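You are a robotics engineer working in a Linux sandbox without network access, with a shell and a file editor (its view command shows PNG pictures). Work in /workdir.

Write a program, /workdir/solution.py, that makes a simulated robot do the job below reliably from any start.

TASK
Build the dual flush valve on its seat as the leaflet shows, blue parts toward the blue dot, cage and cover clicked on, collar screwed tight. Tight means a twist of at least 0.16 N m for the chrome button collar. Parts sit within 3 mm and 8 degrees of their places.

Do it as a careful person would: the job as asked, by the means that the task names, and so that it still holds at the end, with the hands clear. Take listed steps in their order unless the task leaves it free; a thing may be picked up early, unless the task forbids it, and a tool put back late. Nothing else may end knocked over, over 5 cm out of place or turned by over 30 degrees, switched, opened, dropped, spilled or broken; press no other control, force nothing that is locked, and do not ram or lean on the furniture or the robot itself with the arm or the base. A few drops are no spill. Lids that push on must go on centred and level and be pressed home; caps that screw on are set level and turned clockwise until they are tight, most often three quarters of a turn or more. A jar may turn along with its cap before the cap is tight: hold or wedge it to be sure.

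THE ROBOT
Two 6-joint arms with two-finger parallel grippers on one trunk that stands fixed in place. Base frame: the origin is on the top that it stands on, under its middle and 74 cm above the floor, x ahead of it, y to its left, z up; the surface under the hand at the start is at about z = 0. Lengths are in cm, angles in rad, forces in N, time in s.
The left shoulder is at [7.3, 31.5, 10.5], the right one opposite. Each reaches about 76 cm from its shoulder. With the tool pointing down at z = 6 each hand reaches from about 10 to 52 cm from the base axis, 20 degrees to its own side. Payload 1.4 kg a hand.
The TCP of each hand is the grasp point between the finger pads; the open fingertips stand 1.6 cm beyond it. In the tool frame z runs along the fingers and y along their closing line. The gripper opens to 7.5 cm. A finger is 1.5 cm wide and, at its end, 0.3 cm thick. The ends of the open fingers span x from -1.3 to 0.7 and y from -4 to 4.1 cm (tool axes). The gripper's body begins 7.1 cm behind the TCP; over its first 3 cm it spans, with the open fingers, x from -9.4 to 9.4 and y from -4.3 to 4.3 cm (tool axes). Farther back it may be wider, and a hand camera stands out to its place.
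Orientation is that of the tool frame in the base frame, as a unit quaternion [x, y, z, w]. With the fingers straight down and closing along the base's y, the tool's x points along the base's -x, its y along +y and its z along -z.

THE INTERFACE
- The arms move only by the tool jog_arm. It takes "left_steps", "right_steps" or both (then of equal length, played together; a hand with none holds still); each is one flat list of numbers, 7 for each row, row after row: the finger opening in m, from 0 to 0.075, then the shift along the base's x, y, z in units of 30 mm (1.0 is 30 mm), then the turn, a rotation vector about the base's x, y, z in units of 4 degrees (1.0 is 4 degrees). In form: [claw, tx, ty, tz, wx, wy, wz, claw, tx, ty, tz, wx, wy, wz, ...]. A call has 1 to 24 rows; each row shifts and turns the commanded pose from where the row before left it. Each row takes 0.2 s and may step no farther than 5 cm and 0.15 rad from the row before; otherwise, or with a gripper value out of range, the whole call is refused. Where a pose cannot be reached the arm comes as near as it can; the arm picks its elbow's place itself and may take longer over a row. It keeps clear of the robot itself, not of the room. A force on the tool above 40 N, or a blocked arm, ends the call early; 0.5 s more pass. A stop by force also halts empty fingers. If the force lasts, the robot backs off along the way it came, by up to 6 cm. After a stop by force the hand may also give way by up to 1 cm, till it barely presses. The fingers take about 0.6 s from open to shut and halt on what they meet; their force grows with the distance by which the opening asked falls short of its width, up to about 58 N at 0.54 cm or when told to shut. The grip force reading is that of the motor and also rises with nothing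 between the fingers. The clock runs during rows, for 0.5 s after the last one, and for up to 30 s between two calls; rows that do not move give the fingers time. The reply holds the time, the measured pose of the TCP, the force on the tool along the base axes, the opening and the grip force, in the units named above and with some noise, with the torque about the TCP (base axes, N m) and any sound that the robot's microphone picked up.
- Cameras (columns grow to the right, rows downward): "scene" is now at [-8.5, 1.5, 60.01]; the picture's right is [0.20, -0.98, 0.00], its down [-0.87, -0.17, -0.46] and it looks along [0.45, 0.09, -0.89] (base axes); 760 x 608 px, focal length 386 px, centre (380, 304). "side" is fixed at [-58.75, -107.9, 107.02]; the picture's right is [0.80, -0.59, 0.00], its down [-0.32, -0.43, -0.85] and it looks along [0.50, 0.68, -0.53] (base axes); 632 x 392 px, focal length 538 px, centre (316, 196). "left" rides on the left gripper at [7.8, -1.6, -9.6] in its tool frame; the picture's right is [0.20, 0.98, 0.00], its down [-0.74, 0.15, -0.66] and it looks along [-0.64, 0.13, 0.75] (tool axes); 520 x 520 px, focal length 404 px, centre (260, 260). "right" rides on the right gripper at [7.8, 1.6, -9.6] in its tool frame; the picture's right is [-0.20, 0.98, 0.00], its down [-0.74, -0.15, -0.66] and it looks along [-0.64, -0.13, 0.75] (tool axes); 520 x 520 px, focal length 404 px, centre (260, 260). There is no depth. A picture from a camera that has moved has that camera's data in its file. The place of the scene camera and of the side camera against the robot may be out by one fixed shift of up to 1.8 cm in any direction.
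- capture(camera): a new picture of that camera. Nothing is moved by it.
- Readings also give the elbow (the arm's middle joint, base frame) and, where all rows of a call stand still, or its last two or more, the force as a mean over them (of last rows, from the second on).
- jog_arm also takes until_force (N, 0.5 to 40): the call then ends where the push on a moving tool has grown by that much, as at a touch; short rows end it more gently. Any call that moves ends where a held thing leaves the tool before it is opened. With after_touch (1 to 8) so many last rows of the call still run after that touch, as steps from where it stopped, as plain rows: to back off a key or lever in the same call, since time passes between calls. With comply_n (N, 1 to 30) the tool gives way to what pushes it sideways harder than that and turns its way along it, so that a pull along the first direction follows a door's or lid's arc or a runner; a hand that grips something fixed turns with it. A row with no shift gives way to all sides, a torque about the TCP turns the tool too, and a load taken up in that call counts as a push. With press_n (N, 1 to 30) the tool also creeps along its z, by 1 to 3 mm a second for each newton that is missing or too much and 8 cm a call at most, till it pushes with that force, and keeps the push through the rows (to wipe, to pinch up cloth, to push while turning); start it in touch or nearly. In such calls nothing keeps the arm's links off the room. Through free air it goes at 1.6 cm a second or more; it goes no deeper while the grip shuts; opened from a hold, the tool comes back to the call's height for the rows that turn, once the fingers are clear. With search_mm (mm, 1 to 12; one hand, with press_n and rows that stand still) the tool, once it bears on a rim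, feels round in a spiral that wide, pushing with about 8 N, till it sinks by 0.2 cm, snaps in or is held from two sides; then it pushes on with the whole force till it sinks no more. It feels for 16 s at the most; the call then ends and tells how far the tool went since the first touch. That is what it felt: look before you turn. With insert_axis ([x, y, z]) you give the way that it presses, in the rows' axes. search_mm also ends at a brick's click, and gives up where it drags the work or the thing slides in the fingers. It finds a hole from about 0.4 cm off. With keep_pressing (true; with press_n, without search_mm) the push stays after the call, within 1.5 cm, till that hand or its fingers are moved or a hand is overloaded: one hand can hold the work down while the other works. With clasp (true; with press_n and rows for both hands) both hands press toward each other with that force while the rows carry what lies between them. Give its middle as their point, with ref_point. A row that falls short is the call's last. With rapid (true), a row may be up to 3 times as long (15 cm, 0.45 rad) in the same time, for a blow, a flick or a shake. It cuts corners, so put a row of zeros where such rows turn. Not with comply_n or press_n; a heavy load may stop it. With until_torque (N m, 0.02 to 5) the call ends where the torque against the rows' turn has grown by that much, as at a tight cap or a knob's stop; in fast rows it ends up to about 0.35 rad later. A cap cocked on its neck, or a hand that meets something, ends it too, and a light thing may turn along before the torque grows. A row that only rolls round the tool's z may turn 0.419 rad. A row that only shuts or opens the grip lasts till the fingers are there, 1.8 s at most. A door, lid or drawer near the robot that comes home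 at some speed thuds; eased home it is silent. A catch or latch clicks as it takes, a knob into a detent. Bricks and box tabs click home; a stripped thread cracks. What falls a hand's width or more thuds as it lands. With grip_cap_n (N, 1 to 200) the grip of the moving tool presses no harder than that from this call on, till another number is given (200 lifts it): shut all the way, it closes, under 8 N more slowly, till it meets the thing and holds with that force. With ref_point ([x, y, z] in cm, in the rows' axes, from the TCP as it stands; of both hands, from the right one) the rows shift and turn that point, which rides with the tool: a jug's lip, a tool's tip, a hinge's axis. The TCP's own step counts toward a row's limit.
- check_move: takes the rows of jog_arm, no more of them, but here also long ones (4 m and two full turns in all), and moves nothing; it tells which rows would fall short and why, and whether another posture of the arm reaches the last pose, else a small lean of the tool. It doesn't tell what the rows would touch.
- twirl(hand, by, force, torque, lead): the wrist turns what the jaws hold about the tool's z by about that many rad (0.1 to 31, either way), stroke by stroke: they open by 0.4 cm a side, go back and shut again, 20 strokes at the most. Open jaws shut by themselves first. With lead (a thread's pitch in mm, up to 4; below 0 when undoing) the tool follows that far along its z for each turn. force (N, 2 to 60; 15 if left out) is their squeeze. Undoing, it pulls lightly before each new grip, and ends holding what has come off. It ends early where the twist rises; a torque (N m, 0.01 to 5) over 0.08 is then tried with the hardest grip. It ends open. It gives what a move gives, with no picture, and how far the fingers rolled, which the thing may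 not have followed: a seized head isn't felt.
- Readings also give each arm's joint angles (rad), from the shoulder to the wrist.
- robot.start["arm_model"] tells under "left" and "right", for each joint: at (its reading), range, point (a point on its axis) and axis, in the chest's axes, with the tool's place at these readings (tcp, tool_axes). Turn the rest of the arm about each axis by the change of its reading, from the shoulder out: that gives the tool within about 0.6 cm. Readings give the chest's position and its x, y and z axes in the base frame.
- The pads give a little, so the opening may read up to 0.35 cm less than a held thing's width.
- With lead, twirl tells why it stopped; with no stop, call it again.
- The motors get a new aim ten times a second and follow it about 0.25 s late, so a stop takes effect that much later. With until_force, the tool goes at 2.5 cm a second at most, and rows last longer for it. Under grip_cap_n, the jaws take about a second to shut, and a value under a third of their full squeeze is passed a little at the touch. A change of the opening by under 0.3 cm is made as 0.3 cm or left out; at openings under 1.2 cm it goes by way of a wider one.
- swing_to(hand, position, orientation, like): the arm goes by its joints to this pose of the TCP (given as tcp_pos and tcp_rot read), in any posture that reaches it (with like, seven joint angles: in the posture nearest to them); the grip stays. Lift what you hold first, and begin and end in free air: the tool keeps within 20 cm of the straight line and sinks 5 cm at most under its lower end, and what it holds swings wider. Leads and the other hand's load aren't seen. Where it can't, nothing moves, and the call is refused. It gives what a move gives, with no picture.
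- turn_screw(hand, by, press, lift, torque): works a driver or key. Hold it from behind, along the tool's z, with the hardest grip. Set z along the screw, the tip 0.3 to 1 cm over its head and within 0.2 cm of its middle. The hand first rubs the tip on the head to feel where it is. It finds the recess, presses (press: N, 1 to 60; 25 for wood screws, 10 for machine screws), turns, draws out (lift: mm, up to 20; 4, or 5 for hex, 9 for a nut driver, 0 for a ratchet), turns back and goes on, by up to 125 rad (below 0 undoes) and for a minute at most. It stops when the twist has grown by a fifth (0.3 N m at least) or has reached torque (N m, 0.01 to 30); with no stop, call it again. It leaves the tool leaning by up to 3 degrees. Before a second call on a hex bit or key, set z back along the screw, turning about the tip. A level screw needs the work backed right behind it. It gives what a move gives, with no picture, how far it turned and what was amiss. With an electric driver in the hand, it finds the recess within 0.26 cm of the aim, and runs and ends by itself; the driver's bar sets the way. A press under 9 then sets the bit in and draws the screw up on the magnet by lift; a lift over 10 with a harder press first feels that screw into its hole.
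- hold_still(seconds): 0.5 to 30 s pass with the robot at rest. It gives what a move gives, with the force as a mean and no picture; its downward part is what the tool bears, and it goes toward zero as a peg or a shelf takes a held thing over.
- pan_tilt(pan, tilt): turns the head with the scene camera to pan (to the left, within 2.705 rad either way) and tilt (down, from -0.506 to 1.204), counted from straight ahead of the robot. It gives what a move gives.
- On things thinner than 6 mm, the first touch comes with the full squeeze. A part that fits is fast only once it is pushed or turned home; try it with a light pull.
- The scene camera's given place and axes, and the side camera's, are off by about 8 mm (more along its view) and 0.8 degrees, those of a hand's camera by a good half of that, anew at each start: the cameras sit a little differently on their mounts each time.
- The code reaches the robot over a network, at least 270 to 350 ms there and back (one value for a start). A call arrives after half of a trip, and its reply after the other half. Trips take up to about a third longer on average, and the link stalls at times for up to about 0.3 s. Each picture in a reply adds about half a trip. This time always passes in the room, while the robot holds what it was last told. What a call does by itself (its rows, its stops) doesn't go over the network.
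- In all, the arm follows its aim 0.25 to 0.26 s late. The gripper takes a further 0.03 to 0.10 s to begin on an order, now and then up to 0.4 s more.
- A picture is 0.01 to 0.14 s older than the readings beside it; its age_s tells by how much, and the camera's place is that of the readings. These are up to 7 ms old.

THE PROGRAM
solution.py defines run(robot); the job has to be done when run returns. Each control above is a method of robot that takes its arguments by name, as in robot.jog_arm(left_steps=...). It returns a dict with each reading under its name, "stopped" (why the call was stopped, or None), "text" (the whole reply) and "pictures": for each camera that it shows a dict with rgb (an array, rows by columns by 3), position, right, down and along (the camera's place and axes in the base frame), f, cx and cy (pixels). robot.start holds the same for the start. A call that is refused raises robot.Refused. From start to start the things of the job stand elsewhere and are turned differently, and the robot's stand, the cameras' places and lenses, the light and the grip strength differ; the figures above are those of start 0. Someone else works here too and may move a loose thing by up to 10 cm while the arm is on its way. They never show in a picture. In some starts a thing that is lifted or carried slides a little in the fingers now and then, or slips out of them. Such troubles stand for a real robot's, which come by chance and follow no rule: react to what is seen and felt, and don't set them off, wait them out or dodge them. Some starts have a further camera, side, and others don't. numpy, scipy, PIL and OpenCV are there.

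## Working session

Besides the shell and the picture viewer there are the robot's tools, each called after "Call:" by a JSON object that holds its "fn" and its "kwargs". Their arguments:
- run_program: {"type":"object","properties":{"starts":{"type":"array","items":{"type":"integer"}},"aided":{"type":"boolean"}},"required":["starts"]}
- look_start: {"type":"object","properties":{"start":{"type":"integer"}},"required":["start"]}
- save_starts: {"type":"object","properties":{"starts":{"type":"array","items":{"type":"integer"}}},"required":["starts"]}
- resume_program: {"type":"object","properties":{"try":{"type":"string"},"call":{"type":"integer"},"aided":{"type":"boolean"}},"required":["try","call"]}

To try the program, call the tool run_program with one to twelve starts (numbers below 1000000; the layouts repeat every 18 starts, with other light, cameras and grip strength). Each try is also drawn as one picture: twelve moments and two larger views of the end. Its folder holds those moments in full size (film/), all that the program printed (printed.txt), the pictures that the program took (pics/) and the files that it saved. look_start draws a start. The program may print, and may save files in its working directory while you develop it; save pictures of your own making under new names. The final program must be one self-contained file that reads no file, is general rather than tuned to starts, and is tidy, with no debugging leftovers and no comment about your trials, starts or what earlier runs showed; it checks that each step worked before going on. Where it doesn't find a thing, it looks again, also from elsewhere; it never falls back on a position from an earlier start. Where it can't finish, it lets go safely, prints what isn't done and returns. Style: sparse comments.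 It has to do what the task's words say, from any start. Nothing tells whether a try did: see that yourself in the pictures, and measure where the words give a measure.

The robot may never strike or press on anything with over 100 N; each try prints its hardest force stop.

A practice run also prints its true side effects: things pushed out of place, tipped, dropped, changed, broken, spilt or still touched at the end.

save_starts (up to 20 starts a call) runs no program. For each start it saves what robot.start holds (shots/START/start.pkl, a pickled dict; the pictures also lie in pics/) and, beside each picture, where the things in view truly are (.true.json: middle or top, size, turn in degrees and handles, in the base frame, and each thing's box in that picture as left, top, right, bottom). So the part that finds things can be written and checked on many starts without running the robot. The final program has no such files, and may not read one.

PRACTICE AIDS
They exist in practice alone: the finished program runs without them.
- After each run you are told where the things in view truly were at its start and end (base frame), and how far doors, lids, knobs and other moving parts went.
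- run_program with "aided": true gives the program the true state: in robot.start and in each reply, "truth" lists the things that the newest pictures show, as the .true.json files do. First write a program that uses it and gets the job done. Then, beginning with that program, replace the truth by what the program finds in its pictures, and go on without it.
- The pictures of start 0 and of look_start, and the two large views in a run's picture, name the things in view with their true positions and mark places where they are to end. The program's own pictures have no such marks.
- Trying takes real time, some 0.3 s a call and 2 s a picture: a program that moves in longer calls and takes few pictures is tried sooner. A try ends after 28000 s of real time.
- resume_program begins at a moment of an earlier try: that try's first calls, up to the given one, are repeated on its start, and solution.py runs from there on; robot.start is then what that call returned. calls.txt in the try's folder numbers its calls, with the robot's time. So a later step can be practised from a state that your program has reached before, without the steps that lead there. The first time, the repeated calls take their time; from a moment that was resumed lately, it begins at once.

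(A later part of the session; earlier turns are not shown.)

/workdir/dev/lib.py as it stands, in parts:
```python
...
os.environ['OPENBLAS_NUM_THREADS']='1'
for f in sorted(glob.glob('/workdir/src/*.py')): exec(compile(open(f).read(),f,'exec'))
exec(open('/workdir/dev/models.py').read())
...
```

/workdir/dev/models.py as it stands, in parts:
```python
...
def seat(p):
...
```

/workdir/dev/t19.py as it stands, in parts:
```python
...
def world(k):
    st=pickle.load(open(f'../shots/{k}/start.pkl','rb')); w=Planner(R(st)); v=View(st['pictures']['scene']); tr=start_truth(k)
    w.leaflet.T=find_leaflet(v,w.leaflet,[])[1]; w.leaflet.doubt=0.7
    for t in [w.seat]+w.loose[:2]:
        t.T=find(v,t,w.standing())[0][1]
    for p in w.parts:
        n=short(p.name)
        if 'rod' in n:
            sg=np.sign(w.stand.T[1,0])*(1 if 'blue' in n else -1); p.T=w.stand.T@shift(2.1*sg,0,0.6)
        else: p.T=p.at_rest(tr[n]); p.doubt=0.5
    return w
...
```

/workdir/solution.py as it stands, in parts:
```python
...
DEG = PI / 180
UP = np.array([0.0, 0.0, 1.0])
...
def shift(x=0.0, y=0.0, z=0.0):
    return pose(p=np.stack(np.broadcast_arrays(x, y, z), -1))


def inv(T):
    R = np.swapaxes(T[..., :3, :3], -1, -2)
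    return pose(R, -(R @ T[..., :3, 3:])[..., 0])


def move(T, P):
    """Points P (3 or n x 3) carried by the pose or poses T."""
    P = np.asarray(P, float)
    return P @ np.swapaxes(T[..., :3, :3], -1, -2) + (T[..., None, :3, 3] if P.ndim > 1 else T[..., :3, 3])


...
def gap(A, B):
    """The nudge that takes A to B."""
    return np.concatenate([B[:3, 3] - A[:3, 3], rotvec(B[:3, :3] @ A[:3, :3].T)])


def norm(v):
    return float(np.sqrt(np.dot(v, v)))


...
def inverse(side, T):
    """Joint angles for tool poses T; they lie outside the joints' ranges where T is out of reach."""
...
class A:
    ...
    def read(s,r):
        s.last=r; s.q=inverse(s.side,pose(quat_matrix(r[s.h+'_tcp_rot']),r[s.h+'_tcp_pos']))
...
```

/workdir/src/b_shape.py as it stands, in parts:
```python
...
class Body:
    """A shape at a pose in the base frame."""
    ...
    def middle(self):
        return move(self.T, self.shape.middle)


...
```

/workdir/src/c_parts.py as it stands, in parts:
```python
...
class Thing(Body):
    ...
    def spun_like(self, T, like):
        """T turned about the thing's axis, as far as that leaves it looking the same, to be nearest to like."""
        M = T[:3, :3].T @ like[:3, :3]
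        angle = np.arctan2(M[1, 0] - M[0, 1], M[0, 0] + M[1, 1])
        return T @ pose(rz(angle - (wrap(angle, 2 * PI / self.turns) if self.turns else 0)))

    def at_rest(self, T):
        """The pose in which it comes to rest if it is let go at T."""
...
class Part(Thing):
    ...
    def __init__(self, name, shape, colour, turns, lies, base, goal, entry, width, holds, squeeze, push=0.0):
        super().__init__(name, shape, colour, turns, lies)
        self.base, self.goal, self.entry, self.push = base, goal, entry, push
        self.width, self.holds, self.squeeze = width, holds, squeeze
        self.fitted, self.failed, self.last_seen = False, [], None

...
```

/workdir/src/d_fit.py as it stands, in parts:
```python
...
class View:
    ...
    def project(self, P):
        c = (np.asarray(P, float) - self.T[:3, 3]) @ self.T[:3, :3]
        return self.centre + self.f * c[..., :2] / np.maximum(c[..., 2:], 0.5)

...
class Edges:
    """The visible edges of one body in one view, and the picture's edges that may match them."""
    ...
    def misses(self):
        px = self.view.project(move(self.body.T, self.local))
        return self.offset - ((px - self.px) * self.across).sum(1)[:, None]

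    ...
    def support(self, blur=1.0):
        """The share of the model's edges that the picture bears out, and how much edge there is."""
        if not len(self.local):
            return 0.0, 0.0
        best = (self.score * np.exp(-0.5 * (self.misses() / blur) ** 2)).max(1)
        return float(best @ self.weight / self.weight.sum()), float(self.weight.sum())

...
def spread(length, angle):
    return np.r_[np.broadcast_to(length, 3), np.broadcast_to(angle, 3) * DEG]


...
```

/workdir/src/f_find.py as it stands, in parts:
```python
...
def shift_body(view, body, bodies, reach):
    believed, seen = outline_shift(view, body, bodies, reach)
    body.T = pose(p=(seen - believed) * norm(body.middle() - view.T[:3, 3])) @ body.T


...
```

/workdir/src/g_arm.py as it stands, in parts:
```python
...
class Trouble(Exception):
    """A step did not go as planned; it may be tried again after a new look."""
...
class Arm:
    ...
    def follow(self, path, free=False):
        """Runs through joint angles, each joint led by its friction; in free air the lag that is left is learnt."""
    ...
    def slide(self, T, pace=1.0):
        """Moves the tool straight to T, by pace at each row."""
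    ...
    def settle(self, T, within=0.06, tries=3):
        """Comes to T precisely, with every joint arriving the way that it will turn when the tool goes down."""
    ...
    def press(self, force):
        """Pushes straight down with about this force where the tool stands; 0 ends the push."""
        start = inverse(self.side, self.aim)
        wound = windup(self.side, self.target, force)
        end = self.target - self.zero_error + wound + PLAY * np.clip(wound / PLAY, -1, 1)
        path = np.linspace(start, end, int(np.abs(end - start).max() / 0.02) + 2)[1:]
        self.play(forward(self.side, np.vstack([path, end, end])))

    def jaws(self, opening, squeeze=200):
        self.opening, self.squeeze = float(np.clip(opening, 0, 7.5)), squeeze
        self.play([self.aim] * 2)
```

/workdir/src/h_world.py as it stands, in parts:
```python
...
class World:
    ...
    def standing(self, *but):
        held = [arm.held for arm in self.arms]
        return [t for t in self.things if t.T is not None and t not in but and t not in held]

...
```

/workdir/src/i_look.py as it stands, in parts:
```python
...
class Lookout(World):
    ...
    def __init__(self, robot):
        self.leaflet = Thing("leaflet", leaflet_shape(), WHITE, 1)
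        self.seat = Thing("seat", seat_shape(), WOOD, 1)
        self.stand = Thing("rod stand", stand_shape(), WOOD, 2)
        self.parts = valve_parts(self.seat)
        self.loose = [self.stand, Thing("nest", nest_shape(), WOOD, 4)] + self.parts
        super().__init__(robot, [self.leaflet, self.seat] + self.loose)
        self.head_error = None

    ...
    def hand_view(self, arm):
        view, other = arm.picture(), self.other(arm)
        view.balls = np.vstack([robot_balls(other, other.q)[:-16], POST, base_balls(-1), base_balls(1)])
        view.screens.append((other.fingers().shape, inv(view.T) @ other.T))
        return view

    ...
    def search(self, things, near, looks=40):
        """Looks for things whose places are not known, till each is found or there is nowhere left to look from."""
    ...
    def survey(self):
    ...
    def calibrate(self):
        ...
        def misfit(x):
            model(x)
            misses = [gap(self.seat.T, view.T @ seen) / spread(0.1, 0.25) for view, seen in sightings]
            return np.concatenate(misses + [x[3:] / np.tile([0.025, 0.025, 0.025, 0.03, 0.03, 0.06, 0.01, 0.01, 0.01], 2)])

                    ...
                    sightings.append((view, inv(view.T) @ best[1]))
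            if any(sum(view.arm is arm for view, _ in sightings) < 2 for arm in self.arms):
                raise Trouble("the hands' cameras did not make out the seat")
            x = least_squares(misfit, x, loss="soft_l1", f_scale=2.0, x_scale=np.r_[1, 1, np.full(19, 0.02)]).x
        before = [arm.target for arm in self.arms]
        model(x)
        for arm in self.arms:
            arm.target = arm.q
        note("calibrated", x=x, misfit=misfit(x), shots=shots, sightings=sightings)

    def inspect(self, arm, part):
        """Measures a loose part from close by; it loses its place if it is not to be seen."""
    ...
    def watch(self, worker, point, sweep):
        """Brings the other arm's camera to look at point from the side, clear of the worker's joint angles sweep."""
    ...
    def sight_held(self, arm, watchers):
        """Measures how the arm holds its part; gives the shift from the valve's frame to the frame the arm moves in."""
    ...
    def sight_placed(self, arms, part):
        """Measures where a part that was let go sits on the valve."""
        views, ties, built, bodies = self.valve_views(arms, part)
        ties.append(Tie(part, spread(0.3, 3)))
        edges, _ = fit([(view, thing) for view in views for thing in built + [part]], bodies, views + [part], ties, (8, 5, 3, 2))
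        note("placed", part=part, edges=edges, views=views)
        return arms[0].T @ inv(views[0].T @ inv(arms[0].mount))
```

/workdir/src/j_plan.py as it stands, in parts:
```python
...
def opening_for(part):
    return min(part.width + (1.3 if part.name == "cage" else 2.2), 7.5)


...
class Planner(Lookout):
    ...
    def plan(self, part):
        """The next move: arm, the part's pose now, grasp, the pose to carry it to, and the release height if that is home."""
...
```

```bash
cd /workdir && cat > src/k_job.py <<'EOF'
# ---------------------------------------------------------------- the job

class Job(Planner):
    def pick(self, part):
        """Takes the part; gives the arm, the pose to carry it to, and the release height if that is its home."""
        for _ in range(4):
            arm, T, G, goal, release = self.plan(part)
            part.T = T
            self.trying = arm, T @ G
            self.trying_part = part
            arm.opening = opening_for(part)
            self.go(arm, inverse(arm.side, T @ G @ shift(z=-LOOK)))
            self.inspect(arm, part)
            moved = gap(T, part.T)
            if norm(moved[:3]) < 1.5 and norm(moved[3:]) < 10 * DEG:
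                break
        else:
            raise Trouble(f"the {part.name} does not stay in one place")
        arm.slide(part.T @ G @ shift(z=-2.5), 1.5)
        arm.slide(part.T @ G, 0.6)
        note("at grasp", arm=arm, miss=gap(arm.T, part.T @ G))
        arm.jaws(0, part.squeeze)
        if abs(arm.width - part.width + 0.1) > 0.35:
            arm.jaws(opening_for(part))
            arm.slide(arm.aimed @ shift(z=-LOOK))
            raise Trouble(f"the jaws did not close on the {part.name}")
        arm.held, arm.grip = part, inv(arm.T) @ part.T
        arm.grip[1, 3] -= move(arm.grip, move(G, (0, 0, 1.0)))[1]
        note("gripped", arm=arm)
        arm.slide(shift(z=3) @ arm.aimed, 0.6)
        return arm, goal, release

    def set_down(self, arm, T):
        part = arm.held
        self.go(arm, inverse(arm.side, shift(z=3) @ T @ inv(arm.grip)))
        self.sight_in_hand(arm)
        arm.slide(shift(z=1) @ T @ inv(arm.grip))
        arm.slide(shift(z=-0.25) @ T @ inv(arm.grip), 0.3)
        note("set down", arm=arm, miss=gap(arm.T, arm.aimed))
        arm.target = arm.q
        arm.follow([arm.q])
        part.T, part.doubt = part.at_rest(arm.T @ arm.grip), 0.2
        arm.jaws(part.width + 0.9)
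        arm.held = None
        arm.slide(arm.aimed @ shift(z=-1))
        arm.opening = opening_for(part)
        arm.slide(arm.aimed @ shift(z=1 - LOOK))

    def sight_in_hand(self, arm):
        view, part = self.hand_view(arm), arm.held
        part.T = arm.T @ arm.grip
        bodies = self.standing() + [part]
        tie = Tie(part, spread((0.4, 0.15, 0.4), (1.5, 6, 1.5)), handle=inv(arm.grip))
        shift_body(view, part, bodies, 16)
        edges, _ = fit([(view, part)], bodies, [part], [tie], (10, 6, 4, 2.5))
        note("held", part=part, edges=edges, views=[view], moved=gap(arm.grip, inv(arm.T) @ part.T), local=np.zeros(6))
        arm.grip = inv(arm.T) @ part.T

    def fit_part(self, arm, goal, release):
        part = arm.held
        home, hover = part.base.T @ goal, part.entry + HOVER
        sweep = inverse(arm.side, shift(z=[hover, hover / 2, 0]) @ home @ inv(arm.grip))
        self.go(arm, sweep[0])
        watchers = self.watch(arm, move(home, part.entry * UP * (part.entry < 4) + (part.entry >= 4) * 0.7 * part.entry * UP), sweep)
        local = np.eye(4)
        for _ in range(5):
            arm.settle(local @ shift(z=hover) @ home @ inv(arm.grip))
            local = self.sight_held(arm, watchers)
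            home = part.spun_like(home, part.T) if part.turns == 0 else home
            off = gap(part.T, shift(z=hover) @ home)
            note("hover", part=part, off=off)
            if norm(off[:2]) < 0.07 and abs(off[2]) < 0.3 and norm(off[3:]) < 0.8 * DEG:
                break
        top, height = arm.aimed, hover - off[2] + gap(arm.T, arm.aimed)[2]
        for level in [part.entry - 1.0] * (part.entry - 1.0 > release + 0.5) + [release]:
            arm.slide(shift(z=level - height) @ top, 0.3 if level > part.entry - 3.5 else 0.5)
            note("lowered", arm=arm, level=level, miss=gap(arm.aimed, arm.T))
            self.sight_held(arm, watchers)
            note("hover", part=part, off=gap(part.T, shift(z=level) @ home))
        if part.push:
            for force in (8, 16, 24, 32):
                arm.press(force)
                note("pressed", arm=arm, force=force, miss=gap(arm.aimed, arm.T))
                if "click" in arm.sound:
                    break
            arm.press(0)
        if part.name == "collar":
            raise SystemExit
        arm.jaws(part.width + 0.7)
        arm.held = None
        part.T = home
        arm.slide(shift(z=max(hover, 2.5) - height) @ top)
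        self.sight_placed([arm] + watchers, part)
        note("result", part=part, off=gap(part.spun_like(home, part.T), part.T))
        part.fitted, part.doubt = True, 0.0

    def build(self, part):
        while not part.fitted:
            if part.T is None:
                self.search([part], part.last_seen if part.last_seen is not None else self.seat.T[:3, 3])
            arm, goal, release = self.pick(part)
            if release is None:
                self.set_down(arm, goal)
            else:
                self.fit_part(arm, goal, release)


def run(robot):
    job = Job(robot)
    job.survey()
    for part in job.parts:
        note("begin", job=job, part=part)
        job.build(part)
EOF
cat > dev/debug.py <<'EOF'


# ================================================================ development only
import os, pickle, time, traceback
np.set_printoptions(precision=2, suppress=True, linewidth=200)
DEV = dict(n=0, calls=0, log=open("log.txt", "w"), t0=time.time(), job=None, truth={})
RESUME = None
STOP = None


def say(*a):
    print(f"[{DEV['calls']}]", *a, file=DEV["log"], flush=True)


def six(d):
    return "[" + " ".join(f"{x * 10:.1f}" for x in d[:3]) + "mm " + " ".join(f"{x / DEG:.1f}" for x in d[3:]) + "deg]"


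def overlay(view, edges):
    im = cv2.resize(view.rgb[:int(view.size[1]), :, ::-1], None, fx=1.5, fy=1.5, interpolation=cv2.INTER_CUBIC)
    for e in edges:
        if e.view is view and len(e.local):
            px = view.project(move(e.body.T, e.local))
            ok = (e.score * np.exp(-0.5 * e.misses() ** 2)).max(1) > 0.25 if hasattr(e, "score") else np.ones(len(px), bool)
            for p, o in zip(px, ok):
                q = ((p + 0.5) * 1.5 - 0.5) * 16
                cv2.circle(im, (int(q[0]), int(q[1])), 14, (255, 0, 255) if o else (0, 255, 255), -1, cv2.LINE_AA, 4)
    return im


def save(tag, views, edges):
    name = f"o{DEV['calls']:04d}_{tag.replace(' ', '_')}.jpg"
    cv2.imwrite(name, np.hstack([overlay(v, edges) for v in views]), [cv2.IMWRITE_JPEG_QUALITY, 80])


def state_of(job):
    arms = [{k: v for k, v in vars(a).items() if k not in ("robot", "held")} | {"held": a.held and a.held.name} for a in job.arms]
    things = {t.name: {k: v for k, v in vars(t).items() if k in ("T", "doubt", "fitted", "not_at", "last_seen")} for t in job.things}
    return dict(arms=arms, things=things, head_error=job.head_error)


def restore(job, s):
    names = {t.name: t for t in job.things}
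    for t in job.things:
        vars(t).update(s["things"][t.name])
    for a, d in zip(job.arms, s["arms"]):
        vars(a).update(d)
        a.held = names.get(d["held"])
    job.head_error = s["head_error"]


def checkpoint(tag=""):
    if DEV["job"] is not None:
        DEV.setdefault("states", {})[DEV["calls"]] = pickle.dumps(state_of(DEV["job"]))


def note(tag, **k):
    part, arm = k.get("part"), k.get("arm")
    name = part.name if part else ""
    if tag == "calibrated":
        m = k["misfit"][:6 * len(k["sightings"])].reshape(-1, 6) * spread(0.1, 0.25)
        say(tag, len(k["sightings"]), "seat", k["x"][:3], "L", (k["x"][3:12] * 1e3).round(), "R", (k["x"][12:] * 1e3).round(), "rms", six(np.sqrt((m ** 2).mean(0))))
    elif tag == "begin":
        say("=====", name, f"{time.time() - DEV['t0']:.0f}s")
        checkpoint()
        if STOP and name == STOP:
            raise SystemExit
    elif tag == "plan":
        G = k["G"]
        say(tag, name, arm.name, "cost %.1f+%.1f" % k["cost"], "tilt %.0f" % (np.arctan2(-G[2, 0], -G[2, 2]) / DEG), "tcp z %.2f" % G[2, 3], "at", part.T[:3, 3],
            k.get("release", ""), [(T[:2, 3].round(), round(T[2, 2], 1)) for T in k.get("chain", [])])
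    elif tag == "inspect":
        b = Body(part.shape, k["T"])
        e = Edges(k["view"], b, k["bodies"] + [b])
        if len(e.local) > 3:
            e.search(2)
        say(tag, name, "score %.2f" % k["score"], "edges %.2f %.0f" % (e.support() if len(e.local) > 3 else (0, 0)), "moved", six(gap(part.T, part.spun_like(k["T"], part.T))), "z %.2f" % k["T"][2, 3])
        save("inspect " + name, [k["view"]], [e])
    elif tag in ("held", "placed"):
        sup = lambda f: " ".join("%.2f/%.0f" % e.support() for e in k["edges"] if f(e) and len(e.local) > 3)
        say(tag, name, "own", sup(lambda e: e.body is part), "base", sup(lambda e: e.body is part.base), *(("grip", six(k["moved"]), "local", six(k["local"])) if tag == "held" else ()))
        save(tag + " " + name, k["views"], k["edges"])
    elif tag in ("hover", "result"):
        say("  " + tag, name, six(k["off"]))
    elif arm is not None:
        say("  " + tag, {a: b for a, b in k.items() if a not in ("arm", "miss", "part")}, six(k["miss"]) if "miss" in k else "", "F", arm.force, "M", arm.torque, "w", arm.width,
            [l for l in arm.sound.split("\n") if "sound" in l or "click" in l or "hear" in l])
    else:
        say(tag, k)


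class Spy:
    def __init__(self, robot):
        self.inner, self.start, self.Refused = robot, robot.start, robot.Refused

    def __getattr__(self, name):
        def call(**k):
            reply = getattr(self.inner, name)(**k)
            DEV["calls"] += 1
            extra = [l for l in reply["text"].split("\n") if not l.startswith(("left_", "right_", "clock", "chest", "head pan", "left joints", "right joints"))]
            if name == "jog_arm" and (reply["stopped"] or any(w in reply["text"].lower() for w in ("reach", "sound", "click", "thud", "crack"))):
                say("   REPLY", reply["stopped"], extra)
            for t in reply.get("truth") or []:
                DEV["truth"][t["name"]] = t
            return reply
        return call


real_run, real_init, real_survey = run, Job.__init__, Job.survey


def dev_init(self, robot):
    if RESUME:
        robot.start = pickle.load(open(f"/workdir/runs/{RESUME[0]}/start.pkl", "rb"))
    else:
        pickle.dump(robot.start, open("start.pkl", "wb"))
    real_init(self, robot)
    DEV["job"] = self


def dev_survey(self):
    if RESUME:
        restore(self, pickle.loads(pickle.load(open(f"/workdir/runs/{RESUME[0]}/states.pkl", "rb"))[RESUME[1]]))
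        DEV["calls"] = RESUME[1]
    else:
        real_survey(self)
        say("found", {t.name: None if t.T is None else t.middle()[:2].round(1).tolist() for t in self.things})


Job.__init__, Job.survey = dev_init, dev_survey


def run(robot):
    try:
        real_run(Spy(robot))
    except SystemExit:
        checkpoint()
    except Exception:
        say(traceback.format_exc())
        print(traceback.format_exc()[-600:])
    finally:
        say("end", f"{time.time() - DEV['t0']:.0f}s")
        pickle.dump(DEV.get("states", {}), open("states.pkl", "wb"))
EOF
cat > dev/build.py <<'EOF'
"""build.py [final] [RESUME=run,call] [STOP=part] [EXTRA=file]"""
import glob,sys,re
src=''.join(open(f).read().rstrip('\n')+'\n\n\n' for f in sorted(glob.glob('/workdir/src/*.py'))).rstrip('\n')+'\n'
a=dict(x.split('=') for x in sys.argv[1:] if '=' in x)
if 'final' in sys.argv:
    src=''.join(l for l in src.splitlines(True) if not l.strip().startswith('note('))
else:
    d=open('/workdir/dev/debug.py').read()
    if 'RESUME' in a: r,c=a['RESUME'].split(','); d=d.replace('RESUME = None',f'RESUME = ("{r}", {c})')
    if 'STOP' in a: d=d.replace('STOP = None',f'STOP = "{a["STOP"]}"')
    src+=d
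    if 'EXTRA' in a: src+='\n'+open(a['EXTRA']).read()
open('/workdir/solution.py','w').write(src); compile(src,'s','exec'); print(len(src.splitlines()),'lines')
EOF
python3 dev/build.py; head -20 runs/006_start5/calls.txt
```

```text
1897 lines
1 2.5 s jog_arm
2 4.6 s jog_arm
3 4.9 s capture
4 7.3 s jog_arm
5 7.6 s capture
6 10.0 s jog_arm
7 10.3 s capture
8 12.7 s jog_arm
9 13.1 s capture
10 15.4 s jog_arm
11 15.8 s capture
12 18.2 s jog_arm
13 18.5 s capture
14 20.9 s jog_arm
15 21.2 s capture
16 23.6 s jog_arm
17 23.9 s capture
18 26.1 s jog_arm
19 26.4 s capture
20 29.1 s jog_arm
```

Call:
{"fn": "run_program", "kwargs": {"starts": [3]}}

```text
start 3: the program ran to its end; ended at 48 s after 21 calls; force stops 0; side effects: none; picture: runs/008_start3/film.png
truly, at the start (base frame, cm): red valve washer middle [13.4, 19.7, 0.5], turned -130.0 degrees; grey lift tube middle [25.7, 31.4, 3.9], turned 112.0 degrees; blue float middle [20.4, 1.0, 2.1], turned -127.0 degrees; green float middle [47.5, -8.8, 1.3], turned -42.0 degrees; blue push rod middle [27.3, -29.6, 2.5], turned -90.0 degrees; blue dotted button middle [24.8, 9.3, 1.1], turned 151.0 degrees; green push rod middle [27.3, -33.8, 2.5], turned -90.0 degrees; green dotted button middle [20.8, -15.8, 1.1], turned -101.0 degrees; valve cage middle [42.5, -26.6, 3.1], turned -13.0 degrees; grey valve cover middle [41.0, 22.2, 1.2], turned -38.0 degrees; chrome button collar middle [50.4, -42.7, 1.7], turned -139.0 degrees; valve leaflet middle [63.0, -6.9, 13.3], turned -90.0 degrees
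truly, at the end (base frame, cm): red valve washer middle [13.4, 19.7, 0.5], turned -130.0 degrees; grey lift tube middle [25.7, 31.4, 3.9], turned 112.0 degrees; blue float middle [20.4, 1.0, 2.1], turned -127.0 degrees; green float middle [47.5, -8.8, 1.3], turned -42.0 degrees; blue dotted button middle [24.8, 9.3, 1.1], turned 151.0 degrees; green dotted button middle [20.8, -15.8, 1.1], turned -101.0 degrees; valve cage middle [42.5, -26.6, 3.1], turned -13.0 degrees; grey valve cover middle [41.0, 22.2, 1.2], turned -38.0 degrees; chrome button collar middle [50.4, -42.7, 1.7], turned -139.0 degrees; valve leaflet middle [63.0, -6.9, 13.3], turned -90.0 degrees
m, goal)
    ~~~~~~~^^^^^^^^^^^
  File "solution.py", line 1225, in go
    arm.swing(way)
    ~~~~~~~~~^^^^^
  File "solution.py", line 1063, in swing
    self.follow(path, free=True)
    ~~~~~~~~~~~^^^^^^^^^^^^^^^^^
  File "solution.py", line 1047, in follow
    self.play(forward(self.side, np.vstack([commands, commands[-1]])))
    ~~~~~~~~~^^^^^^^^^^^^^^^^^^^^^^^^^^^^^^^^^^^^^^^^^^^^^^^^^^^^^^^^^
  File "solution.py", line 1038, in play
    raise Trouble(f"the {self.name} arm stopped short ({reply['stopped'] or 'out of reach'})")
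<run_path>.Trouble: the left arm stopped short (out of reach)
```

```bash
cd /workdir && ls runs/008_start3 && cat runs/008_start3/log.txt | head -40 && cat runs/008_start3/calls.txt
```

```text
calls.txt
film
film.png
log.txt
pics
printed.txt
solution.py
start.pkl
states.pkl
[21]    REPLY None ['left hand out of reach, approached as far as the arm can: row 9 (row 9: the arm would meet the other arm; short by 1.0 cm and 0.087 rad)']
[21] Traceback (most recent call last):
  File "solution.py", line 1889, in run
    real_run(Spy(robot))
    ~~~~~~~~^^^^^^^^^^^^
  File "solution.py", line 1751, in run
    job.survey()
    ~~~~~~~~~~^^
  File "solution.py", line 1880, in dev_survey
    real_survey(self)
    ~~~~~~~~~~~^^^^^^
  File "solution.py", line 1343, in survey
    self.calibrate()
    ~~~~~~~~~~~~~~^^
  File "solution.py", line 1363, in calibrate
    self.go(arm, goal)
    ~~~~~~~^^^^^^^^^^^
  File "solution.py", line 1225, in go
    arm.swing(way)
    ~~~~~~~~~^^^^^
  File "solution.py", line 1063, in swing
    self.follow(path, free=True)
    ~~~~~~~~~~~^^^^^^^^^^^^^^^^^
  File "solution.py", line 1047, in follow
    self.play(forward(self.side, np.vstack([commands, commands[-1]])))
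    ~~~~~~~~~^^^^^^^^^^^^^^^^^^^^^^^^^^^^^^^^^^^^^^^^^^^^^^^^^^^^^^^^^
  File "solution.py", line 1038, in play
    raise Trouble(f"the {self.name} arm stopped short ({reply['stopped'] or 'out of reach'})")
<run_path>.Trouble: the left arm stopped short (out of reach)

[21] end 18s
1 5.9 s jog_arm
2 6.9 s jog_arm
3 12.6 s jog_arm
4 13.7 s jog_arm
5 15.1 s pan_tilt
6 15.4 s capture
7 18.0 s pan_tilt
8 18.3 s capture
9 21.3 s pan_tilt
10 21.6 s capture
11 23.6 s jog_arm
12 29.3 s jog_arm
13 35.0 s jog_arm
14 35.3 s capture
15 38.0 s jog_arm
16 38.4 s capture
17 41.5 s jog_arm
18 41.9 s capture
19 44.6 s jog_arm
20 45.0 s capture
21 47.9 s jog_arm
```

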